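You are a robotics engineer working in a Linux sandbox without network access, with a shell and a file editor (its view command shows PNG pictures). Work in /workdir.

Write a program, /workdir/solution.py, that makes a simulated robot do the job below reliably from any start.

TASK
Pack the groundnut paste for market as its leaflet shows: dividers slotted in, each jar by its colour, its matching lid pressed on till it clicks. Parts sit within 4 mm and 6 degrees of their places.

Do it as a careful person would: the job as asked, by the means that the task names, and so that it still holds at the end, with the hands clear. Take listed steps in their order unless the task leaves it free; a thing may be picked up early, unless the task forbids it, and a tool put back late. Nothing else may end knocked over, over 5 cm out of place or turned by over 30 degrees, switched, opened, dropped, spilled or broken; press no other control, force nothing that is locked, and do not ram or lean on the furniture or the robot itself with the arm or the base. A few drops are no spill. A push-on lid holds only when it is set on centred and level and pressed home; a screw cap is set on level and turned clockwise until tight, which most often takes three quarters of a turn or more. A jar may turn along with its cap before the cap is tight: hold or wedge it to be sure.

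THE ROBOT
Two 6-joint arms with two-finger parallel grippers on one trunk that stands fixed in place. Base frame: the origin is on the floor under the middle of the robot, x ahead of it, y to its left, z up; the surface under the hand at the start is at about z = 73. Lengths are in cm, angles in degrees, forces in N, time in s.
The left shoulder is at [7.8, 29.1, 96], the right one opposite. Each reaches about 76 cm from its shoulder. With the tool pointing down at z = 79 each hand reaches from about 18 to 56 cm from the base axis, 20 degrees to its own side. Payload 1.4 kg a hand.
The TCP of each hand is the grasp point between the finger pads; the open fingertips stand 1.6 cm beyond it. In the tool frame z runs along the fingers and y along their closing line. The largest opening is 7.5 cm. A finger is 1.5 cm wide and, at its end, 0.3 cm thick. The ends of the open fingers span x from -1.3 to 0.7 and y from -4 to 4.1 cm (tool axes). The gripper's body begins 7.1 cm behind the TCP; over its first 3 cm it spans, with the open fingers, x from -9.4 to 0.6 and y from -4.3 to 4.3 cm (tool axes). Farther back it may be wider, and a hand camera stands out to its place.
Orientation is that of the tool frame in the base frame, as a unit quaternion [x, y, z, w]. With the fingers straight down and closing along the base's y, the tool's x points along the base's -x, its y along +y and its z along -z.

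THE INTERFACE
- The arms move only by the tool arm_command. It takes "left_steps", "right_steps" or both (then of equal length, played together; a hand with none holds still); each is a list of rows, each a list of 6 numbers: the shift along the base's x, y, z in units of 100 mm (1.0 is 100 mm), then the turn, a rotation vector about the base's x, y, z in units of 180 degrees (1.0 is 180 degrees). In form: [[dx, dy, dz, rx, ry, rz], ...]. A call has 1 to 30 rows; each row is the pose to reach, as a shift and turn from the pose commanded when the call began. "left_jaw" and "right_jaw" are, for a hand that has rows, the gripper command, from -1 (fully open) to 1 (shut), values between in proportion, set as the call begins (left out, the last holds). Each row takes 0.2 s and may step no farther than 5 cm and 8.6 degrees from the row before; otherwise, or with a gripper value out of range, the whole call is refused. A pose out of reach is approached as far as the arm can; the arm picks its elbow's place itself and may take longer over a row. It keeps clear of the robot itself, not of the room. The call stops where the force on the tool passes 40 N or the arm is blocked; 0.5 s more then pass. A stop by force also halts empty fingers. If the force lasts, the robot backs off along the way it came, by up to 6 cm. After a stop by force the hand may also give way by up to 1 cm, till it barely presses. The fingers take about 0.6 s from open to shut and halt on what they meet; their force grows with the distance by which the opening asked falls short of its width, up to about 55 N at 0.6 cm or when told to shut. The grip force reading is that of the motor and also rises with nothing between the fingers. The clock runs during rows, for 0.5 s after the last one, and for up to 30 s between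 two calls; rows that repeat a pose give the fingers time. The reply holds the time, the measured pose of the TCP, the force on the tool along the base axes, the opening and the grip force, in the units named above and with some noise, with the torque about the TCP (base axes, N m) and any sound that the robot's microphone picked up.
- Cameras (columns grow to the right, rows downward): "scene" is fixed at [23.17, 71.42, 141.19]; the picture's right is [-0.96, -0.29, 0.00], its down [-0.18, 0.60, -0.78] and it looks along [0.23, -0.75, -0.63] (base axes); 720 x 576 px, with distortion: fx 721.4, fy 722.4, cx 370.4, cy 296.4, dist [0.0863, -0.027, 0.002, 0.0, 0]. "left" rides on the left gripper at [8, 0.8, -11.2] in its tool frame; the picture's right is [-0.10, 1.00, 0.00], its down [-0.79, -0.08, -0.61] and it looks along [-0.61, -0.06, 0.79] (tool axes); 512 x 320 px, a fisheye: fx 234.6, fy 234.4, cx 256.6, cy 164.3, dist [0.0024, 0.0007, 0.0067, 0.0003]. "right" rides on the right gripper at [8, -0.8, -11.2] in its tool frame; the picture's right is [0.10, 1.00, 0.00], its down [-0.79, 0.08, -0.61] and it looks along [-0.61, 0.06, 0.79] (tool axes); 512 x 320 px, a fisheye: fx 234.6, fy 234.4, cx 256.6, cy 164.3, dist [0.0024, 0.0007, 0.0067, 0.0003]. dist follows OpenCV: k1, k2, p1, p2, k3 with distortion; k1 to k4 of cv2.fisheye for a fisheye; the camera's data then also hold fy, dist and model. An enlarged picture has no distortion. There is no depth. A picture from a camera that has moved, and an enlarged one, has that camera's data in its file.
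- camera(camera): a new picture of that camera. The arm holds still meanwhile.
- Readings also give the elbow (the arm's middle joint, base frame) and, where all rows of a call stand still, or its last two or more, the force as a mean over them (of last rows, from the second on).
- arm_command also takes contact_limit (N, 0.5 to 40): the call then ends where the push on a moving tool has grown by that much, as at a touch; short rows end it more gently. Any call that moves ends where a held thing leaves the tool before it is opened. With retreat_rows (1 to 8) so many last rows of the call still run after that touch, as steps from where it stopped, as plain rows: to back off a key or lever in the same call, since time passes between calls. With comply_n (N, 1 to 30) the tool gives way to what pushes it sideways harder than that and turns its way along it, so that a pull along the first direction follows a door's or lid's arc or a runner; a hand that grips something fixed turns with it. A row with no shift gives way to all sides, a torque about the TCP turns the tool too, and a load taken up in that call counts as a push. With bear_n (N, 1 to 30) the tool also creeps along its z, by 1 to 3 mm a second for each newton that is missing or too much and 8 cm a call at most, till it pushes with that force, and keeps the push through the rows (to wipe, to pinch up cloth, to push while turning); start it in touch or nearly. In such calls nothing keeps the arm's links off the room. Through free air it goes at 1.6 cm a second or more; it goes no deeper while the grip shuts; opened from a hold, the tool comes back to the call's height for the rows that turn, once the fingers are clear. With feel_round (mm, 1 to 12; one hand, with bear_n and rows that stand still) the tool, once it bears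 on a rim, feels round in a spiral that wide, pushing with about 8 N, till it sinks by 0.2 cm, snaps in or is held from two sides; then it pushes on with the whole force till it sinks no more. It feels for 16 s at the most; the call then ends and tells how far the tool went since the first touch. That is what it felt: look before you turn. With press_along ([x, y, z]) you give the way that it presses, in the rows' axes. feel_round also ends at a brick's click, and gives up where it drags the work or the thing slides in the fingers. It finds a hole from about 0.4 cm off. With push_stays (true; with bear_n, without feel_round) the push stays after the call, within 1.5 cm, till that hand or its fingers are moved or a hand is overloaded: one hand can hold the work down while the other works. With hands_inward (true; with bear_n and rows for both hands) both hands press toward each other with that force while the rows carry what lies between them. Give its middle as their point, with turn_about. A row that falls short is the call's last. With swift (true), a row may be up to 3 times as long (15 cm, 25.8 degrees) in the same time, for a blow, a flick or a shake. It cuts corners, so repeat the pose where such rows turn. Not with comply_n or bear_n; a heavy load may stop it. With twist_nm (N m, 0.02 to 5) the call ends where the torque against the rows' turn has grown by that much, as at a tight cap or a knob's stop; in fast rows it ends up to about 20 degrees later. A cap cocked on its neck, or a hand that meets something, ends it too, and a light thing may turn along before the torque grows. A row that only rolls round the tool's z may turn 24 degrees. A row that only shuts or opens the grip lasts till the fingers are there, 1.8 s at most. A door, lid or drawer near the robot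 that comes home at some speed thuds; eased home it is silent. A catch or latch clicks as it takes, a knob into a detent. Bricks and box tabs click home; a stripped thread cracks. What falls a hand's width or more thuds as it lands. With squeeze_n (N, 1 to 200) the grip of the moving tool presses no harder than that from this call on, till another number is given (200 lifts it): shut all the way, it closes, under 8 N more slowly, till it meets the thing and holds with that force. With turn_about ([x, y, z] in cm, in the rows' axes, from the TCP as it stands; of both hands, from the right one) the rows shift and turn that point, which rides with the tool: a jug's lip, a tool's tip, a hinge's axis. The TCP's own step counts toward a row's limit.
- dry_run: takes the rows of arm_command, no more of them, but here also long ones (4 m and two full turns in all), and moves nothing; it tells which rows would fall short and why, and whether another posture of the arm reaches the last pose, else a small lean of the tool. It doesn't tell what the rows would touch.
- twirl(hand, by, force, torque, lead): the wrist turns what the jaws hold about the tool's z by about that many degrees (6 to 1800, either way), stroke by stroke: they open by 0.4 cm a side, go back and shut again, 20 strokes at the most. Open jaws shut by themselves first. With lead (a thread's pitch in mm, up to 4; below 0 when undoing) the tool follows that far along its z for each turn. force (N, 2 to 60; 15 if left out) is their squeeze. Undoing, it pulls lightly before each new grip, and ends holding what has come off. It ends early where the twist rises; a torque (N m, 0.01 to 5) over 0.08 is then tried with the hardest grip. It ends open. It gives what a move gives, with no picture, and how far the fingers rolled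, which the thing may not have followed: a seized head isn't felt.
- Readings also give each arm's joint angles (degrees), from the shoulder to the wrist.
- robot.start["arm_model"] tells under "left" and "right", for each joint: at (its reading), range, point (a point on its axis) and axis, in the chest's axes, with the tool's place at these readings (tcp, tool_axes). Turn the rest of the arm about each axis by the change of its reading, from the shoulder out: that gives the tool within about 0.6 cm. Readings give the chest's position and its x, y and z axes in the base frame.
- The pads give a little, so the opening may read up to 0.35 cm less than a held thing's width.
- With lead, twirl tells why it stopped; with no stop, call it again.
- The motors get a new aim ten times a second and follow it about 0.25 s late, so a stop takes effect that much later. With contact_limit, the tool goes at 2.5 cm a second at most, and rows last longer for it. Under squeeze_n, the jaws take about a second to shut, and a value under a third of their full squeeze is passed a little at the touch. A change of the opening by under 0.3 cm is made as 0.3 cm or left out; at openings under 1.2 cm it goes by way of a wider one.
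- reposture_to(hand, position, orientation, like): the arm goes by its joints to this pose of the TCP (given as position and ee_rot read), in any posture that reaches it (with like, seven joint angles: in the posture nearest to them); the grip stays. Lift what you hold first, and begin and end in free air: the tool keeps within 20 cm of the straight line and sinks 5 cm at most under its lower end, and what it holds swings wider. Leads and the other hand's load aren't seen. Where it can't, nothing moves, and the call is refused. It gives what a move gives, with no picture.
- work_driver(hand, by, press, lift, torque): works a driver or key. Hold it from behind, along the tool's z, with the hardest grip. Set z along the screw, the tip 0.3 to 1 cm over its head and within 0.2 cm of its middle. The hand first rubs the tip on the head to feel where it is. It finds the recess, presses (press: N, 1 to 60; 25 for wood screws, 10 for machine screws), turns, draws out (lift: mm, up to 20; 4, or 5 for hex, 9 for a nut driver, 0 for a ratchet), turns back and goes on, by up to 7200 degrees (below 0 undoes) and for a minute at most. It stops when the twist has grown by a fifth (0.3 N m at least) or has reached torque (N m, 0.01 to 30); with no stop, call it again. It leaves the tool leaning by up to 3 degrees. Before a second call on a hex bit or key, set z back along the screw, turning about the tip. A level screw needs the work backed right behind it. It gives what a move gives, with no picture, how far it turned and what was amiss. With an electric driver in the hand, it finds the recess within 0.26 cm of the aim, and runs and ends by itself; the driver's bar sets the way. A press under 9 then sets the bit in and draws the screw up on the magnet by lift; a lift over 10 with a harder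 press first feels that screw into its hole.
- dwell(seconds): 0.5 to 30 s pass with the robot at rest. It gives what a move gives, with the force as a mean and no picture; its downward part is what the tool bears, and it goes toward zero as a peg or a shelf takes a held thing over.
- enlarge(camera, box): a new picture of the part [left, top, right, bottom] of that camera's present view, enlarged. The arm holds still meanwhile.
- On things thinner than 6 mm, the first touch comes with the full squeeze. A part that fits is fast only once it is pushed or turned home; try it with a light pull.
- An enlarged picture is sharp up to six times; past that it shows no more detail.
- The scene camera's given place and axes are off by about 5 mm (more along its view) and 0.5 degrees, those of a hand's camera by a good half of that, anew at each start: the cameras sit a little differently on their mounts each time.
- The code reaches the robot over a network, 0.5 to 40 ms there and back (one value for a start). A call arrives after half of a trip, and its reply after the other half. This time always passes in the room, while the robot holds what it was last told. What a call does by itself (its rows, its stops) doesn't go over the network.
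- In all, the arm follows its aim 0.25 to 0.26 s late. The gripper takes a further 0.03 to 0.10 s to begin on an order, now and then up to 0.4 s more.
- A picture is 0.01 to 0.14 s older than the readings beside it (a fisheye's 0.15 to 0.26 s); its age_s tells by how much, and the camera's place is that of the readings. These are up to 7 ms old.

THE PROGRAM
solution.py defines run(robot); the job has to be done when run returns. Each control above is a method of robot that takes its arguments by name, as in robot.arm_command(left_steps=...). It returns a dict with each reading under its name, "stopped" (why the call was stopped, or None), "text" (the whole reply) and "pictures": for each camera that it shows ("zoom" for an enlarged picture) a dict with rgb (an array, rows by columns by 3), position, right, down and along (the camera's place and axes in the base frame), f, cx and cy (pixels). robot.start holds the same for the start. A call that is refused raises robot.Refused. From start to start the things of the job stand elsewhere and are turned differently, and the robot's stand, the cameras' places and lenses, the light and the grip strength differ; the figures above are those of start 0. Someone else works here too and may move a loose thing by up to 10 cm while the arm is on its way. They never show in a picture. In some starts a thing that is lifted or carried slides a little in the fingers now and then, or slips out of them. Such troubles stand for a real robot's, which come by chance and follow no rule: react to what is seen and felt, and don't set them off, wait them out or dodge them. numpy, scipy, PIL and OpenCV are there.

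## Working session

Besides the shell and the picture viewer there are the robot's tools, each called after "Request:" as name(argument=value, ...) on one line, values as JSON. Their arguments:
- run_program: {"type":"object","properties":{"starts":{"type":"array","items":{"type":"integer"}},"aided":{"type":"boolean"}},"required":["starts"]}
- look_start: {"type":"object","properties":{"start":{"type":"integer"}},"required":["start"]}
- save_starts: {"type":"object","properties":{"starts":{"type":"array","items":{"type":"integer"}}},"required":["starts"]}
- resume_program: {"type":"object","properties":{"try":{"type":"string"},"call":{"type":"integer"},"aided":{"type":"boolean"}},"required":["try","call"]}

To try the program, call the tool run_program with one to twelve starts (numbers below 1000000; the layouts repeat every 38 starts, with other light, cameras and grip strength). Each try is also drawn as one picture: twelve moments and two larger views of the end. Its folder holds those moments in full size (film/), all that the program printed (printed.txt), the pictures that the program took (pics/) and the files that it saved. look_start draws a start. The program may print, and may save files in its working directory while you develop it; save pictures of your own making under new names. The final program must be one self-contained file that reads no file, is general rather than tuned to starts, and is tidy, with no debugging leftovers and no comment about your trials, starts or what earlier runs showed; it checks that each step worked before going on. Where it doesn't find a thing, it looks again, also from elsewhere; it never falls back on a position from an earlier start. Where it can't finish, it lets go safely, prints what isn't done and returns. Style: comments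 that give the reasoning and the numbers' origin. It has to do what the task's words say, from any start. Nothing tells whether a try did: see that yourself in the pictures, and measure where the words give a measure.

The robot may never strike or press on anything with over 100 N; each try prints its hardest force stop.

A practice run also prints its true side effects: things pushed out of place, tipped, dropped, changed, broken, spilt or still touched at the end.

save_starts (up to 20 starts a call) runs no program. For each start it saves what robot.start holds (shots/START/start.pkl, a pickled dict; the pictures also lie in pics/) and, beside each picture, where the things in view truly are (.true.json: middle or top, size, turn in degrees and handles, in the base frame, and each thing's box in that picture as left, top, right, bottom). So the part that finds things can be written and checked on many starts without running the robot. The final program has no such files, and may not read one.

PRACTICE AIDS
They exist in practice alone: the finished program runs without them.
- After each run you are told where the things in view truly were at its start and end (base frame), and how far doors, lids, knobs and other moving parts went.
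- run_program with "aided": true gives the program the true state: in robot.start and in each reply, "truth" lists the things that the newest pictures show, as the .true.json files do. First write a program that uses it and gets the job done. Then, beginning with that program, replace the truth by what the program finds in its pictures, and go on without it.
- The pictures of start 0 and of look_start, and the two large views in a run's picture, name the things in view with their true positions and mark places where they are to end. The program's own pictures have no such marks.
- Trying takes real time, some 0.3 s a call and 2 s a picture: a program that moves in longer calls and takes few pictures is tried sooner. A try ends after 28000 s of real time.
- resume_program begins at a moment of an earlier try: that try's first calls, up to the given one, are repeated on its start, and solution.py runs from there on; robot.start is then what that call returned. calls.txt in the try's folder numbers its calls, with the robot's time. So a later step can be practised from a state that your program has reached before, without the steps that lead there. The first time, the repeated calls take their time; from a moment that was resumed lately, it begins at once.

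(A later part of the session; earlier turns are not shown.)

```bash
cd /workdir/dev && cat src/40_arm.py src/50_world.py src/60_plan.py
```

```text
# ---------------------------------------------------------------------------
# An arm. Its joints are: swing, shoulder, elbow, wrist pitch, wrist side, roll.
# The lengths and ranges are those of robot.start["arm_model"].
# ---------------------------------------------------------------------------

UPPER_ARM, FOREARM, WRIST, STRAIGHT = 26.4, 25.22, 7.4, 13.76
TOOL_FROM_WRIST = np.array([4.4, 0.0, 16.63])
DOWN = np.diag([-1.0, 1.0, -1.0])
# The ranges less some room for the dither; the elbow stays well short of straight.
LOWEST = np.array([-120.0, -60.0, 26.0, -85.0, -80.0, -115.0])
HIGHEST = np.array([120.0, 110.0, 165.0, 85.0, 80.0, 115.0])
# Friction holds each joint until its command is about this far off. The signs
# make the joints' swings cancel at the tool, so that dithered rows stay short.
DEAD_BAND = np.array([0.55, 2.2, -1.6, -1.3, -1.1, 0.8])
# The joints are springs; these rates (N m per degree) make the read force match the one asked for.
STIFFNESS = np.radians([80.0, 80.0, 80.0, 10.0, 10.0, 10.0])
FULL_OPENING = 7.5
# The part of a hand's picture that shows the fingers, what they hold and what lies round it.
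AT_THE_FINGERS = [106, 0, 406, 260]


def shoulder(side):
    return np.array([6.0, 30.0 * side, 96.0])


def forward(side, q):
    a, b, c = np.cumsum(q[1:4])
    out = 2.0 + UPPER_ARM * sin(a) + FOREARM * sin(b - STRAIGHT) + WRIST * sin(c)
    up = UPPER_ARM * cos(a) + FOREARM * cos(b - STRAIGHT) + WRIST * cos(c)
    R = turn(2, q[0]) @ turn(1, c - 180) @ turn(0, q[4]) @ turn(2, q[5]) @ DOWN
    return pose(shoulder(side) + out * toward(q[0]) + up * UP + R @ TOOL_FROM_WRIST, R)


def inverse(side, T):
    """The joints for a tool pose; beyond its reach the arm comes out straight."""
    wrist = T[:3, 3] - T[:3, :3] @ TOOL_FROM_WRIST - shoulder(side)
    swing = bearing(wrist)
    M = turn(2, -swing) @ T[:3, :3] @ DOWN
    pitch = 180 + bearing((M[2, 2], M[0, 2]))
    out, up = norm(wrist[:2]) - 2.0 - WRIST * sin(pitch), wrist[2] - WRIST * cos(pitch)
    bend = np.degrees(np.arccos(np.clip(
        (out ** 2 + up ** 2 - UPPER_ARM ** 2 - FOREARM ** 2) / (2 * UPPER_ARM * FOREARM), -1, 1)))
    a = bearing((up, out)) - bearing((UPPER_ARM + FOREARM * cos(bend), FOREARM * sin(bend)))
    b = bend + STRAIGHT
    return np.array([swing, a, b, pitch - a - b, -np.degrees(np.arcsin(M[1, 2])), bearing((M[1, 1], M[1, 0]))])


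def attitude(heading, tilt):
    """Tool axes with a level closing line, the fingers leaning from straight down toward the heading."""
    return turn(2, heading) @ turn(1, -tilt) @ DOWN


class Trouble(Exception):
    """A step did not go as planned; the text says what was seen or felt."""


class Lost(Trouble):
    def __init__(self, thing):
        super().__init__(f"the {thing} is not where it was")
        self.thing = thing


class Arm:
    """Takes and gives true poses: `offsets` holds how far the joints lie from their readings."""

    def __init__(self, robot, name):
        self.robot, self.name, self.side = robot, name, 1 if name == "left" else -1
        self.offsets = np.zeros(6)
        self.snaps = 0
        self.take(robot.start)
        # Where the joints would come to rest without friction; all rows count from here.
        self.rest, self.unsure = self.joints, 20.0
        self.given_mount = self.mount = inv(self.tool) @ View(robot.start["pictures"][name]).T
        # What it holds, that thing's pose in the tool's frame, and the hold that was planned for it.
        self.held, self.grip, self.hold = None, None, None
        self.views = []     # the latest pictures of a held divider, in the tool's frame

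    def take(self, reply):
        R = Rotation.from_quat(reply[self.name + "_ee_rot"]).as_matrix()
        self.joints = inverse(self.side, pose(reply[self.name + "_position"], R))
        self.opening = reply[self.name + "_opening"]
        self.snaps += any("heard" in line and ("snap" in line or "click" in line) for line in reply["text"].splitlines())
        self.reply = reply

    @property
    def tool(self):
        return forward(self.side, self.joints + self.offsets)

    @property
    def aim(self):
        return forward(self.side, self.rest + self.offsets)

    def solve(self, T):
        return inverse(self.side, T) - self.offsets

    def slack(self, T):
        """Degrees left to the nearest joint limit; below zero out of reach."""
        q = self.solve(T)
        return min((q - LOWEST).min(), (HIGHEST - q).min())

    def look(self, wide=False):
        """A picture of the hand's camera, whole or enlarged, with the best known pose of that camera."""
        # The picture is older than its readings, so the elbow must have stopped ringing.
        for _ in range(4):
            before = self.tool
            self.play([self.rest])
            if gap(before, self.tool)[0] < 0.05:
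                break
        if wide:
            view = View(self.robot.camera(camera=self.name)["pictures"][self.name])
        else:
            view = View(self.robot.enlarge(camera=self.name, box=AT_THE_FINGERS)["pictures"]["zoom"])
        self.joints = view.joints = inverse(self.side, view.T @ inv(self.given_mount))
        self.place(view)
        return view

    def place(self, view):
        """Brings a view and the held thing in line with what is now known of the arm's errors."""
        tool = forward(self.side, view.joints + self.offsets)
        view.T, view.hand = tool @ self.mount, hand_mask(tool, self.opening)
        if self.held:
            self.held.T = self.tool @ self.grip

    def find_mount(self, views):
        """The camera sits up to 1 cm off its given mount; its pictures of the open fingers tell how."""
        for view in views:
            view.T, view.hand = self.given_mount, [(np.eye(4), PALM_MASK)]
        fingers = [(pose((0, s * self.opening / 2, 0)), FINGERS[s]) for s in (-1, 1)]
        columns = np.kron(np.eye(2), self.given_mount[:3, :3]) @ spread(0.3, [0.3, 0.3, 0.5])
        fit, _ = best_fit(views, fingers, [], self.given_mount[:3, 3], [columns, 1.5 * columns, 2 * columns], 0.52)
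        note("fingers", fit)
        if fit.score < 0.35:
            raise Trouble(f"the {self.name} camera does not show its fingers")
        self.mount = inv(fit.motion) @ self.given_mount

    def play(self, path, opening=None, **options):
        """Runs rows through these joint readings, in as many calls as it takes."""
        if opening is not None:
            options[self.name + "_jaw"] = float(1 - 2 * opening / FULL_OPENING)
        # A row may step 5 cm and 8.6 degrees at most; longer steps are split.
        chain, path = [self.rest] + list(path), []
        for a, b in zip(chain, chain[1:]):
            shift, angle = gap(forward(self.side, a), forward(self.side, b))
            path += list(np.linspace(a, b, int(max(shift / 4.5, angle / 7.8)) + 2)[1:])
        for first in range(0, len(path), 30):
            part, base = path[first:first + 30], forward(self.side, self.rest)
            options[self.name + "_steps"] = [
                [*((T[:3, 3] - base[:3, 3]) / 10).tolist(), *(rotvec(T[:3, :3] @ base[:3, :3].T) / 180).tolist()]
                for T in (forward(self.side, q) for q in part)]
            self.take(self.robot.arm_command(**options))
            if self.reply["stopped"]:
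                self.rest, self.unsure = self.joints, 20.0
                raise Trouble(f"the {self.name} arm was stopped: {self.reply['stopped']}")
            self.rest = part[-1]

    def rows(self, poses, pace):
        """Joint readings along a chain of poses, `pace` cm or 2.5 times as many degrees apart."""
        chain = [self.aim] + list(poses)
        spans = [max(d, a / 2.5) for d, a in map(gap, chain, chain[1:])]
        marks = np.r_[0, np.cumsum(spans) + 1e-6 * np.arange(1, len(chain))]
        path = []
        for mark in np.linspace(0, marks[-1], int(np.ceil(marks[-1] / pace)) + 1)[1:]:
            i = min(np.searchsorted(marks, mark), len(spans))
            T = between(chain[i - 1], chain[i], (mark - marks[i - 1]) / (marks[i] - marks[i - 1]))
            path.append(np.clip(self.solve(T), LOWEST, HIGHEST))
        return path

    def glide(self, poses, pace=2.5, **options):
        """A plain move, which friction leaves up to 1 cm off."""
        path = self.rows(poses, pace)
        self.play(path + path[-1:], **options)
        self.unsure += 0.7

    def ease(self, goal, pace=0.4, fade=18, free=True, **options):
        """A move that ends within about 1.5 mm sideways and 3 mm in height.

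        The commands swing across each joint's dead band, which cancels the friction
        while the joints themselves swing far less, and the swing fades out at the end.
        In free air the arm's resting place then also shows how much it sags.
        """
        shift, angle = gap(self.aim, goal)
        path = self.rows([goal], max(pace, shift / 26, angle / 65))
        moving, fading = [(q, 1.0) for q in path], [(path[-1], size) for size in np.linspace(1.0, 0.3, fade)]
        for part in [moving + fading] if len(path) + fade < 30 else [moving, fading]:
            self.play([q + DEAD_BAND * size * (-1) ** (i // 2) for i, (q, size) in enumerate(part)] + path[-1:], **options)
        if free:
            # A running mean, as the scatter of one move is as large as the sag.
            gain = self.unsure / (self.unsure + 1)
            self.rest, self.unsure = self.rest + gain * (self.joints - self.rest), gain + 0.05

    def bear(self, steps, point, swing=1.0):
        """Dithered rows through (tool pose, downward force in N) at a point of the tool's frame.

        Merely aiming lower would make the soft arm slide outward on what it meets.
        Here each joint's spring is wound by just its share of a vertical force.
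        """
        path = []
        for T, force in steps:
            q = np.clip(self.solve(T), LOWEST, HIGHEST)
            z = [apply(forward(self.side, q + self.offsets + 0.01 * e), point)[2] / 100 for e in np.eye(7, 6)]
            path.append(q + np.subtract(z[6], z[:6]) / np.radians(0.01) * force / STIFFNESS)
        self.play([q + DEAD_BAND * swing * (-1) ** (i // 2) for i, q in enumerate(path)] + path[-1:])

    def jaws(self, opening, rows=3, **options):
        self.play([self.rest] * rows, opening, **options)


# ---------------------------------------------------------------------------
# The map of the bench, and the arms' errors
# ---------------------------------------------------------------------------

class Thing:
    def __init__(self, kind, T, colour=None, carrier=None):
        self.kind, self.colour, self.T = kind, colour, T
        self.solids, self.hull = SHAPES[kind](colour), HULLS[kind]
        self.height = max(solid.corners[:, 2].max() for solid in self.hull)
        self.carrier = carrier      # the rack or the crate that it stands in
        self.seat = None            # the place in the crate's frame that it has been packed into

    def __str__(self):
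        names = {"long": "long divider", "short": "short divider", "capped": "jar with its lid"}
        return f"{self.colour or ''} {names.get(self.kind, self.kind)}".strip()


def upright(T):
    """The nearest pose that stands on the table."""
    return flat(*T[:2, 3], TABLE, yaw_of(T))


class Bench:
    """Knows where things are, and learns the arms' errors from every sight of the crate.

    A Kalman filter holds the joint offsets of both arms and the crate's x, y and yaw.
    """

    def __init__(self, robot):
        self.robot = robot
        self.arms = [Arm(robot, "left"), Arm(robot, "right")]
        self.state = np.zeros(15)
        self.cov = np.diag(np.square([1.0, 1.5, 1.5, 3.0, 2.0, 3.5] * 2 + [0.0] * 3))
        for i, arm in enumerate(self.arms):
            arm.offsets = self.state[6 * i:6 * i + 6]
        self.crate, self.things = None, []
        self.zone = np.zeros((0, 2))    # where the job's things stood at first

    def all(self, kind, colour=None):
        return [thing for thing in self.things if thing.kind == kind and colour in (None, thing.colour)]

    def loose(self, kind, colour=None):
        return [thing for thing in self.all(kind, colour) if thing.seat is None]

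    def packed(self):
        return [thing for thing in self.things if thing.seat is not None and thing.carrier]

    def family(self, thing):
        """A thing and all that stands in it."""
        return [thing] + [other for other in self.things if other.carrier is thing]

    def bodies(self, *but):
        return [(thing.T, thing.solids) for thing in self.things if thing not in but]

    def move(self, thing, T):
        motion = T @ inv(thing.T)
        for member in self.family(thing):
            member.T = motion @ member.T

    def put_crate(self, T):
        self.move(self.crate, T)
        self.state[12:] = T[0, 3], T[1, 3], yaw_of(T)

    def loosen_crate(self, shift, angle):
        """The crate may have moved by so much."""
        self.cov[12:, 12:] += np.diag(np.square([shift, shift, angle]))

    def sight_crate(self, view, arm):
        """Fits the crate, updates the filter and the view, and leaves the crate as this view shows it."""
        arm.place(view)
        self.move(self.crate, flat(*self.state[12:14], TABLE, self.state[14]))
        pivot, first, q = self.crate.T[:3, 3] + RIM * UP, 6 * self.arms.index(arm), view.joints + arm.offsets
        # The twist by which each number of the state would move the crate in the view.
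        H = np.zeros((6, 15))
        H[[3, 4, 2], [12, 13, 14]] = 1
        for j, e in enumerate(np.eye(6)):
            M = forward(arm.side, q + 0.01 * e) @ inv(forward(arm.side, q))
            H[:, first + j] = -np.r_[rotvec(M[:3, :3]), apply(M, pivot) - pivot] / 0.01
        # Three cases: the joints' usual play, which no offset explains; more play; a crate that has moved.
        covs, roots = [], []
        for play, shift, angle in ((0.15, 0.05, 0.1), (0.45, 0.2, 0.5), (0.2, 2.0, 6.0)):
            covs.append(self.cov + np.diag(np.square([0.0] * 12 + [shift, shift, angle])))
            roots.append(np.linalg.cholesky(H @ covs[-1] @ H.T + np.diag(np.square([2.5 * play] * 3 + [play] * 3))))
        # Jars hide most of the walls from a low camera, but not the dividers, which sit to within 1 mm.
        frame = [self.crate] + [thing for thing in self.packed() if thing.kind not in ROUND]
        fit, case = best_fit([view], [(thing.T, thing.solids) for thing in frame], self.bodies(*frame), pivot, roots, 0.62)
        note(f"crate{case}", fit)
        if fit.score < 0.43 or fit.count < 25:
            raise Lost(self.crate)
        seen = inv(view.T) @ fit.motion @ self.crate.T
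        gain = covs[case] @ H.T @ inv(roots[case]).T
        self.state += gain @ fit.z
        self.cov = covs[case] - gain @ (np.eye(6) - fit.cov) @ gain.T
        # The offsets change a little with posture and load.
        self.cov[first:first + 6, first:first + 6] += np.eye(6) * 0.05 ** 2
        arm.place(view)
        self.move(self.crate, view.T @ seen)

    def sight(self, views, thing, shift, lean=0.4, lift=0.15):
        """Finds a standing thing again that is known to within about `shift`."""
        family, yaw = self.family(thing), 0 if thing.kind in ROUND else 3
        spreads = [spread([lean, lean, yaw * size], [size, size, lift + size / 5]) for size in (shift, 2 * shift + 0.2)]
        fit, _ = best_fit(views, [(member.T, member.solids) for member in family], self.bodies(*family),
                          thing.T[:3, 3] + UP, spreads, 0.62)
        note(str(thing), fit)
        # A jar's brown edges hardly show on the table, and in the crate half of them lie in the dark.
        if fit.score < (0.2 if thing.seat is not None else 0.3 if thing.kind == "jar" else 0.45) or fit.count < 12:
            raise Lost(thing)
        self.move(thing, fit.motion @ thing.T)

    def sight_held(self, view, arm):
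        """Finds how the held thing sits in the fingers.

        It can slide along the pads and turn about the pinch; the pads keep it from
        leaning toward either of them. A divider is seen edge on, and edges behind
        it can pass for its ends, so a big change has to show before three backgrounds.
        """
        thing, across, up = arm.held, np.array([0.0, 1.0, 0.0]), arm.grip[:3, 2]
        if thing.kind in ROUND:
            views, solids, swing = [view.carried(arm.tool, self.bodies(thing))], thing.solids, 0
        else:
            # It may be lighter or darker than what lies behind it, so its colour is left open.
            views = arm.views = arm.views[-2:] + [view.carried(arm.tool, [])]
            solids, swing = divider_shape(LENGTH[thing.kind], "table"), 0.2
        axes = np.kron(np.eye(2), np.c_[np.cross(across, up), across, up])
        fits = [Fit(views, [(arm.grip, solids)], [], np.array(PINCH), axes @ spread([0, angle, swing], [slide, 0.06, slide]))
                for slide, angle in ((0.08, 1.0), (0.5, 5.0))[:2 if thing.kind in ROUND or len(views) == 3 else 1]]
        fit = fits[-1] if fits[-1].score > fits[0].score + 0.04 else fits[0]
        note("held " + str(thing), fit, fits)
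        arm.grip = fit.motion @ arm.grip
        thing.T = arm.tool @ arm.grip


# ---------------------------------------------------------------------------
# Choosing grasps
# ---------------------------------------------------------------------------

# Per kind: the height of the fingertips over its foot, its width there, and the
# openings to take it and to let it go in the crate.
TIP = {"long": 1.6, "short": 1.6, "jar": 3.9, "lid": 0.45, "capped": LID_SEAT + 0.45}
WIDTH = {"long": BOARD, "short": BOARD, "jar": 2 * JAR_R, "lid": 2 * LID_R, "capped": 2 * LID_R}
TAKE = {"long": 3.6, "short": 3.6, "jar": FULL_OPENING, "lid": FULL_OPENING, "capped": 6.6}
LEAVE = {"long": 1.8, "short": 1.8, "jar": 6.1, "lid": 6.2, "capped": 6.2}
# Where along a divider it may be taken; a short one has the long one under its middle.
ALONG = {"long": (0.0, -5.0, -7.0), "short": (-2.6,), "jar": (0.0,), "lid": (0.0,), "capped": (0.0,)}
# A lean adds reach, but lowers the camera behind the fingers toward the table.
TILTS = (5, 12, 19, 26, 32, 37, 41, 45, 49, 53, 57, 61, 65)
RELAY_COST = 2.2


def hand_points(opening):
    """Balls that cover a hand, in tool axes: centres and radii. The first 72 are the fingers."""
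    levels = np.array([(1.55, -0.4, 0.25), (0.6, -1.3, 0.45), (-0.35, -2.2, 0.6), (-1.3, -3.1, 0.8),
                       (-3.3, -5.6, 1.6), (-5.3, -8.0, 2.4)])
    balls = [(x, s * (opening / 2 + y), z, 0.1 if z > -2 else 0.4) for s in (-1, 1) for z, back, thick in levels
             for x in (0.65, (0.65 + back) / 2, back) for y in (0, thick)]
    balls += [(x, y, z, 0.6) for x in (0.9, -4.2, -9.4) for y in (-6.4, -3.2, 0, 3.2, 6.4) for z in (-6.4, -10)]
    balls += [(4, 0, -11.5, 1.2), (8.2, -0.8, -11.5, 2.0), (8.2, 0.8, -11.5, 2.0), (-4.4, 0, -15, 4.0)]
    return np.array(balls)[:, :3], np.array(balls)[:, 3]


def distance(points, things):
    """How far each point lies from the nearest of the things."""
    gaps = np.full(len(points), np.inf)
    for thing in things:
        local = apply(inv(thing.T), points)
        for solid in thing.hull:
            gaps = np.minimum(gaps, solid.distance(local))
    return gaps


def room(points, radii, things):
    """The least gap between these balls and the things or the table."""
    return (np.minimum(distance(points, things), points[:, 2] - TABLE) - radii).min()


class Hold:
    """How a hand has a thing at one place. A carry keeps the arm, the lean and the place along a divider."""

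    def __init__(self, kind, key, heading):
        self.kind, self.key, self.heading, self.cost = kind, key, heading, np.inf
        self.arm, self.tilt, self.along = key

    def tool(self, T):
        """The tool's pose for the thing standing at T."""
        heading = self.heading
        if self.kind not in ROUND:
            heading += (yaw_of(T) - heading + 90) % 180 - 90
        # The pinch lies 0.8 cm beyond the TCP, and the fingertips' corner is their lowest point.
        spot = apply(T, UP * TIP[self.kind]) + UP * (1.55 * cos(self.tilt) + 0.65 * sin(self.tilt))
        return pose(spot + toward(heading) * (self.along - 0.8 * sin(self.tilt)), attitude(heading, self.tilt))


def best_holds(bench, thing, T, opening, keys=None):
    """For each arm, lean and place along the thing, the cheapest hold of it at T."""
    points, radii = hand_points(opening)
    # A thing may have been seen a few millimetres too low.
    T = raised(T, max(0, TABLE - T[2, 3]))
    others = [other for other in bench.things if other is not thing and norm(other.T[:2, 3] - T[:2, 3]) < 45]
    itself, best = Thing(thing.kind, T, thing.colour), {}
    sides = np.r_[bench.zone[:, 1], T[1, 3]]
    for key in keys or itertools.product(bench.arms, TILTS, ALONG[thing.kind]):
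        arm, tilt, along = key
        outward = bearing(T[:3, 3] - shoulder(arm.side))
        headings = outward + np.arange(-90, 91, 10) if thing.kind in ROUND else yaw_of(T) + np.array([0, 180])
        ranked = []
        for heading in headings:
            hold = Hold(thing.kind, key, heading)
            tool = hold.tool(T)
            slack = min(arm.slack(tool), arm.slack(raised(tool, 7)))
            if slack > 0:
                # From a lean of 28 degrees on, the camera looks too flat to judge distance well.
                strain = (abs(tilt - 15) / 25 + max(0, tilt - 28) / 10 + abs(wrap(heading - outward)) / 120
                          + max(0, 15 - slack) / 6)
                ranked.append((strain + abs(along) / 15, hold, tool))
        for strain, hold, tool in sorted(ranked, key=lambda entry: entry[0]):
            if key in best and strain >= best[key].cost:
                break
            placed = apply(tool, points)
            free = min(room(placed[:72], radii[:72], others) + 0.3, room(placed[72:], radii[72:], others + [itself]))
            # The neighbours' things, which the map lacks, stand as little as 4.5 cm beyond the job's outermost.
            trespass = max((placed[:, 1] + radii).max() - sides.max(), sides.min() - (placed[:, 1] - radii).min())
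            hold.cost = strain + 3 * max(0, 0.6 - free) + 0.6 * max(0, trespass - 4)
            if free > 0.1 and (key not in best or hold.cost < best[key].cost):
                best[key] = hold
    return best


def cheapest(takes, leaves):
    """The best carry between two places, as (cost, hold to take, hold to leave)."""
    pairs = [(takes[key].cost + leaves[key].cost, takes[key], leaves[key]) for key in takes if key in leaves]
    return min(pairs, key=lambda pair: pair[0], default=(np.inf, None, None))


def free_spots(bench, thing):
    """Places among the job's things with room to set a jar or lid down, the handiest for both arms first."""
    points, fence = GROUND[::4, ::4].reshape(-1, 3), ConvexHull(bench.zone).equations
    points = points[((points[:, :2] @ fence[:, :2].T + fence[:, 2]).max(1) < 0)
                    & (distance(points + UP, [other for other in bench.things if other is not thing]) > JAR_R + 2.2)]
    while len(points):
        spot = points[norm(points[:, :2] - (42, 0), axis=1).argmin()]
        points = points[norm(points - spot, axis=1) > 5]
        yield flat(*spot)


def relay(bench, thing, takes, leaves):
    """The best spot on the table at which to change the hold: (cost, hold to take, hold to leave, spot)."""
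    ways = [(np.inf, None, None, None)]
    for spot in itertools.islice(free_spots(bench, thing), 12):
        halfway = best_holds(bench, thing, spot, FULL_OPENING)
        cost, first, second = cheapest(takes, halfway)
        ways.append((cost + (cheapest(halfway, leaves)[0] if leaves else 0), first, second, spot))
        if sum(way[0] < np.inf for way in ways) == 4:
            break
    return min(ways, key=lambda way: way[0])
```

```bash
cd /workdir/dev && cat src/70_survey.py src/90_job.py
```

```text
# ---------------------------------------------------------------------------
# Getting about, and surveying the bench
# ---------------------------------------------------------------------------

# A lidded jar in the crate stands 7.5 cm high, and a plain move may sag by 1 cm.
CRUISE = TABLE + 9.2
# Things of the neighbouring benches stand up to 21 cm high.
ALOFT = TABLE + 28
# High places to look from, each for either arm: how far before the crate, how far
# from it toward the arm's own side, and the lean.
LOOKOUTS = ((24, 12, -8), (4, 16, 8), (13, 3, 0))
MORE_LOOKOUTS = ((14, 24, 0), (24, 0, -15), (0, 5, 15))
COLOURS = ("red", "yellow")


def lowest(arm, tool):
    """The height of the lowest point of a hand and its load."""
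    points, radii = hand_points(arm.opening)
    low = (apply(tool, points)[:, 2] - radii).min()
    if arm.held:
        low = min(low, apply(tool @ arm.grip, arm.held.hull[0].corners)[:, 2].min())
    return low


def travel(arm, goal, **options):
    """Up, over everything in a straight line, and down to the goal."""
    start, poses = arm.aim, []
    joints = inverse(arm.side, start), inverse(arm.side, goal)
    for t in np.linspace(0, 1, 13):
        # The wrist turns as its joints would, so it never passes their limits.
        R = forward(arm.side, joints[0] + t * (joints[1] - joints[0]))[:3, :3]
        T = pose(between(start, goal, t)[:3, 3], R)
        # Between a high and a low place, most of the way is gone high.
        T[2, 3] = min(start[2, 3] + 4 * t * max(0, goal[2, 3] - start[2, 3]),
                      max(start[2, 3], goal[2, 3]), goal[2, 3] + 4 * (1 - t) * max(0, start[2, 3] - goal[2, 3]))
        poses.append(raised(T, max(0, CRUISE - lowest(arm, T))))
    arm.glide(poses + [goal], **options)


def within_reach(arm, goal):
    """A pose to look from, drawn back toward the shoulder as far as the arm needs."""
    while arm.slack(goal) < 6 and norm((goal[:3, 3] - shoulder(arm.side))[:2]) > 35:
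        goal = shifted(goal, unit((shoulder(arm.side) - goal[:3, 3]) * [1, 1, 0]))
    return goal


def park(arm):
    """To the side and high, out of the other arm's way and mostly out of the scene camera's."""
    goal = pose((26, 38 * arm.side, ALOFT), DOWN)
    if gap(arm.aim, goal)[0] > 3:
        travel(arm, goal)


def call_up(bench, arm):
    """Only one arm works at a time."""
    for other in bench.arms:
        if other is not arm:
            park(other)


def lookouts(bench, arms, spots):
    """Views of the bench from one high place after another."""
    for arm, (x, y, tilt) in itertools.product(arms, spots):
        call_up(bench, arm)
        middle = bench.crate.T[:3, 3] if bench.crate else (50, 0)
        travel(arm, within_reach(arm, pose((max(21, middle[0] - x), middle[1] + y * arm.side, ALOFT), attitude(0, tilt))))
        yield Overview(arm.look(wide=True))


def search_views(bench, first):
    """Ever more views for a search: from this arm, the other, further places, and the scene camera."""
    arms = sorted(bench.arms, key=lambda arm: arm is not first)
    yield from lookouts(bench, arms, LOOKOUTS)
    yield from lookouts(bench, arms, MORE_LOOKOUTS)
    park(arms[1])
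    yield Overview(View(bench.robot.camera(camera="scene")["pictures"]["scene"]))


def spot_crate(bench, overviews):
    """Finds the crate by pictures whose camera may yet be some degrees off."""
    crate, best = bench.crate or Thing("crate", flat(0, 0, TABLE)), (0.55, None)
    packed = bench.family(crate)[1:]
    for overview in overviews:
        for _, T in overview.propose([crate])[:2]:
            inside = [(T @ inv(crate.T) @ thing.T, thing.solids) for thing in packed]
            fit = Fit([overview.view], [(T, CRATE)] + inside, [], T[:3, 3] + RIM * UP, spread([2.0, 2.0, 3.0], 1.5))
            note("spot crate", fit)
            if fit.count > 100 and fit.score > best[0]:
                best = fit.score, fit.motion @ T
        if best[0] > 0.66:
            break
    if best[1] is None:
        raise Trouble("the crate is not to be seen")
    if not bench.crate:
        bench.crate = crate
        bench.things.append(crate)
    bench.put_crate(upright(best[1]))
    bench.loosen_crate(2.5, 4.0)


def over_crate(bench, arm, swing=0, tilt=10):
    """A picture that shows the whole crate from close by."""
    call_up(bench, arm)
    middle = bench.crate.T[:3, 3]
    heading = bearing(middle - shoulder(arm.side)) + swing
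    goal = within_reach(arm, pose(middle + 15 * UP - (4 + tilt / 3) * toward(heading), attitude(heading, tilt)))
    travel(arm, goal)
    arm.ease(goal, fade=10)
    return arm.look()


def inspect(bench):
    """Measures how each packed thing stands in the crate, by two views from above."""
    arm = min(bench.arms, key=lambda arm: norm(bench.crate.T[:3, 3] - shoulder(arm.side)))
    views, seen = [], []
    for swing in (-40, 40):
        views.append(over_crate(bench, arm, swing, 0))
        bench.sight_crate(views[-1], arm)
        seen.append(bench.crate.T)
    views = [view.carried(T @ inv(bench.crate.T), []) for view, T in zip(views, seen)]
    for thing in bench.packed():
        if thing.kind in ROUND:
            bench.sight(views, thing, 0.2, lean=0.3, lift=0.05)
    note("inspect", bench)


def calibrate(bench, arm):
    """Looks at the crate from three sides, which tells the arm's joint offsets and its camera's mount."""
    for _ in range(3):
        views = [over_crate(bench, arm, swing, tilt) for swing, tilt in ((0, 10), (-50, 25), (50, 5))]
        arm.find_mount(views)
        try:
            for view in views:
                bench.sight_crate(view, arm)
            note("calibrated", arm, bench)
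            return
        except Lost:
            spot_crate(bench, search_views(bench, arm))
    raise Lost(bench.crate)


def rack_load(rack):
    """The three dividers as they stand in a full rack."""
    return [Thing(kind, rack.T @ flat(0, y, RACK_FLOOR), carrier=rack)
            for kind, y in (("long", RACK_PITCH), ("short", 0), ("short", -RACK_PITCH))]


def sightings(bench, overview, family):
    """Where a view shows the first of these things, with the others in it: (evidence, pose)."""
    thing, found = family[0], []
    for likeness, T in overview.propose(family):
        foot = T[:3, 3] + 1.5 * UP
        sight_line = foot + np.outer(np.arange(12), unit(overview.view.T[:3, 3] - foot))
        if thing.kind == "leaflet":
            return [(likeness, T)]
        # What seems to stand in or behind another thing is its label, or a drawing on the leaflet.
        if distance(sight_line, bench.things).min() > 0.5:
            fit = Fit([overview.view], [(T @ inv(thing.T) @ member.T, member.solids) for member in family],
                      bench.bodies(), foot, spread([1, 1, 0 if thing.kind in ROUND else 3], 0.6))
            note("find " + str(thing), fit)
            T = upright(fit.motion @ T)
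            # Chance likenesses score up to about 0.45, and true ones about 0.7.
            if fit.score > 0.42 and fit.count > 15 and all(gap(T, other)[0] > 4 for _, other in found):
                found.append((likeness * min(1, (fit.score - 0.4) / 0.25), T))
    return found


def locate(bench, family, count, known, more):
    """The `count` best attested places of such things, by all known views and as many more as it takes."""
    def weight(place):
        return sum(evidence ** 2 for evidence, _ in place)

    places, apart = [], 4.5 if family[0].kind in ROUND else 10
    for number, overview in enumerate(itertools.chain(known, more), 1):
        for evidence, T in sightings(bench, overview, family):
            near = [place for place in places if gap(place[0][1], T)[0] < apart]
            if not near:
                places.append([])
            (near or places[-1:])[0].append((evidence, T))
        for place in places:
            place.sort(key=lambda sighting: -sighting[0])
        places.sort(key=weight, reverse=True)
        note("places", family[0], [(round(weight(p), 2), len(p), p[0][1][:2, 3]) for p in places])
        if number >= len(known) and len(places) >= count and weight(places[count - 1]) > 0.5:
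            break
    if len(places) < count:
        raise Trouble(f"a {family[0]} is not to be seen")
    return [place[0][1] for place in places[:count]]


def survey(bench):
    """Makes the map: first the crate, by which the arms are calibrated, then all the rest."""
    right = bench.arms[1]
    at_start = [Overview(View(bench.robot.start["pictures"][name])) for name in ("left", "right", "scene")]
    spot_crate(bench, itertools.chain(at_start, search_views(bench, right)))
    known = []
    for arm in bench.arms[::-1]:
        calibrate(bench, arm)
        known += lookouts(bench, [arm], LOOKOUTS)

    def more(views=lookouts(bench, bench.arms, MORE_LOOKOUTS)):
        for overview in views:
            known.append(overview)
            yield overview

    for kind, colour in [("leaflet", None), ("rack", None)] + list(itertools.product(("jar", "lid"), COLOURS)):
        model = Thing(kind, flat(0, 0, TABLE), colour)
        family = [model] + (rack_load(model) if kind == "rack" else [])
        for T in locate(bench, family, 3 if kind in ROUND else 1, list(known), more()):
            thing = Thing(kind, T, colour)
            bench.things += [thing] + (rack_load(thing) if kind == "rack" else [])
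    bench.zone = np.array([thing.T[:2, 3] for thing in bench.things if thing.kind != "leaflet"])
    note("map", bench)


def find_again(bench, thing, arm):
    """A thing has been moved or dropped. Those like it can't be told from it, so all are sought."""
    if thing is bench.crate:
        spot_crate(bench, search_views(bench, arm))
        bench.sight_crate(over_crate(bench, arm), arm)
        return
    thing = thing.carrier or thing
    sought, everything = bench.loose(thing.kind, thing.colour), bench.things
    families = [bench.family(other) for other in sought]
    bench.things = [other for other in everything if not any(other in family for family in families)]
    try:
        views = search_views(bench, arm)
        places = locate(bench, families[0], len(sought), list(itertools.islice(views, len(LOOKOUTS))), views)
    finally:
        bench.things = everything
    for other, T in zip(sought, places):
        bench.move(other, T)


# ---------------------------------------------------------------------------
# The job
# ---------------------------------------------------------------------------

# The leaflet's steps: what goes in, and its seats in the crate's frame.
STEPS = [("long", None, [flat(0, 0, FLOOR)]), ("short", None, [flat(x, 0, FLOOR, 90) for x in (-CROSS_X, CROSS_X)])] + [
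    (kind, colour, [flat(x, y, z) for x in (-CELL_X, 0, CELL_X)])
    for kind, z in (("jar", FLOOR), ("lid", FLOOR + LID_SEAT)) for colour, y in (("red", CELL_Y), ("yellow", -CELL_Y))]
# The task allows 4 mm, and the view from above is good to about 1 mm.
WELL_CENTRED = 0.27


def easiest(holds):
    return min(holds.values(), key=lambda hold: hold.cost)


def choose(bench, things, seats):
    """Pairs things with seats so that all carries are easy, and gives the one to begin with: (thing, hold, seat)."""
    kind = things[0].kind
    leaves = [best_holds(bench, things[0], bench.crate.T @ seat, LEAVE[kind]) for seat in seats]
    takes = {thing: best_holds(bench, thing, thing.T, TAKE[kind]) for thing in things}
    # The near ones may be what is in the way of the far ones.
    things = [thing for thing in things if takes[thing]]
    if not things:
        raise Trouble(f"a {next(iter(takes))} is out of reach")
    if not all(leaves):
        raise Trouble(f"the place of a {things[0]} is out of reach")
    costs = np.array([[cheapest(takes[thing], holds)[0] for holds in leaves] for thing in things])
    detours = np.add.outer([easiest(takes[thing]).cost for thing in things], [easiest(holds).cost for holds in leaves])
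    detours += RELAY_COST if kind in ROUND else 100
    pairs = zip(*linear_sum_assignment(np.minimum(costs, detours)))
    # The far seats come first, as the hand would otherwise have to reach over full ones.
    i, j = max(pairs, key=lambda pair: (bench.crate.T @ seats[pair[1]])[0, 3] + easiest(leaves[pair[1]]).cost)
    thing = things[i]
    hold = cheapest(takes[thing], leaves[j])[1]
    if kind in ROUND and costs[i, j] > detours[i, j]:
        hold = relay(bench, thing, takes[thing], leaves[j])[1] or hold
    if not hold:
        raise Trouble(f"no hold of the {thing} reaches its place")
    note("PLAN", thing, thing.T[:2, 3], seats[j][:2, 3], hold.arm.name, hold.tilt, hold.along, round(hold.heading), costs[i, j].round(1))
    return thing, hold, seats[j]


def deliver(bench, arm, seats):
    """Brings the held thing to one of these seats, or to the table if another hold would do much better."""
    thing, key = arm.held, arm.hold.key
    leaves = [best_holds(bench, thing, bench.crate.T @ seat, LEAVE[thing.kind]) for seat in seats]
    seat, holds = min(zip(seats, leaves), key=lambda pair: pair[1][key].cost if key in pair[1] else np.inf)
    if thing.kind in ROUND and (key not in holds or holds[key].cost > easiest(holds).cost + RELAY_COST):
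        _, _, hold, spot = relay(bench, thing, {key: arm.hold}, holds)
        if hold:
            note("RELAY", spot[:2, 3])
            thing.seat = None
            return set_down(bench, hold, spot)
    if key not in holds:
        raise Trouble(f"the place of the {thing} is out of reach")
    if thing.kind == "lid":
        return cap(Setting(bench, holds[key], seat, min(bench.all("jar"), key=lambda jar: gap(jar.seat, seat)[0])))
    return (stand_in if thing.kind in ROUND else slot_in)(Setting(bench, holds[key], seat))


def open_seats(bench, kind, seats):
    taken = [thing.seat for thing in bench.packed() if thing.kind == kind]
    taken += [thing.seat @ pose(LID_SEAT * UP) for thing in bench.all("capped") if kind == "lid"]
    return [seat for seat in seats if all(gap(seat, other)[0] > 1 for other in taken)]


def straighten(bench):
    """Checks the jars from above, and sets right those that are amiss. Tells whether all were right."""
    inspect(bench)
    amiss = []
    for thing in bench.packed():
        off = misfit(thing, bench.crate.T @ thing.seat)[0]
        if thing.kind == "jar" and (off[2] > 0.5 or norm(off[:2]) > 0.9):
            thing.seat = None
            raise Trouble(f"a {thing} is not down in its cell")
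        if thing.kind == "capped" and norm(off[:2]) > WELL_CENTRED:
            amiss.append(thing)
    for thing in amiss:
        holds = best_holds(bench, thing, thing.T, TAKE[thing.kind])
        if not holds:
            raise Trouble(f"the {thing} is out of reach")
        hold = easiest(holds)
        note("PLAN", "fix", thing.T[:2, 3], thing.seat[:2, 3], hold.arm.name, hold.tilt, hold.along, round(hold.heading), hold.cost)
        grip(bench, thing, hold)
        centre(Setting(bench, hold.arm.hold, thing.seat))
    return not amiss


def advance(bench, kind, colour, seats):
    """Does the next thing that a step needs. Tells whether the step is done and checked."""
    arm, seats = next((arm for arm in bench.arms if arm.held), None), open_seats(bench, kind, seats)
    if arm:
        deliver(bench, arm, [arm.held.seat] if arm.held.kind == "capped" else seats)
    elif seats:
        thing, hold, seat = choose(bench, bench.loose(kind, colour), seats)
        take(bench, thing, hold)
        deliver(bench, hold.arm, [seat])
    else:
        # Each divider was checked as it was let go.
        return kind not in ROUND or straighten(bench)
    return False


def recover(bench, trouble):
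    """Gets the hands clear again, and brings the map up to date."""
    lost = getattr(trouble, "thing", None)
    for arm in bench.arms:
        if arm.held and not holds(arm, arm.held.kind):
            lost, arm.held = arm.held, None
        if arm.held and isinstance(trouble, Jammed):
            arm.held.carrier = bench.crate
            let_go(arm, LEAVE[arm.held.kind])
        if lowest(arm, arm.tool) < CRUISE:
            if not arm.held:
                arm.jaws(min(FULL_OPENING, arm.opening + 1.2))
            arm.ease(raised(arm.tool, CRUISE - lowest(arm, arm.tool)), pace=0.6, fade=4, free=False)
    bench.loosen_crate(0.5, 2.0)
    if lost and lost.seat is None:
        find_again(bench, lost, min(bench.arms, key=lambda arm: (not arm.held, norm(lost.T[:3, 3] - shoulder(arm.side)))))


def pack(bench, kind, colour, seats):
    """One step of the leaflet. Each trouble is reported, and the step goes on from what is then seen."""
    troubles = 0
    for _ in range(8 * len(seats) + 4):
        try:
            if advance(bench, kind, colour, seats):
                return
        except Trouble as trouble:
            print(f"Trouble: {trouble}.")
            note("trouble", trouble)
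            troubles += 1
            if troubles > 5:
                break
            recover(bench, trouble)
    raise Trouble(f"the step of the {Thing(kind, None, colour)}s")


def run(robot):
    bench = Bench(robot)
    try:
        survey(bench)
        for step in STEPS:
            pack(bench, *step)
        print("The crate is packed.")
    except (Trouble, robot.Refused) as trouble:
        print(f"Not finished: {trouble}.")
    for arm in bench.arms:
        park(arm)
```

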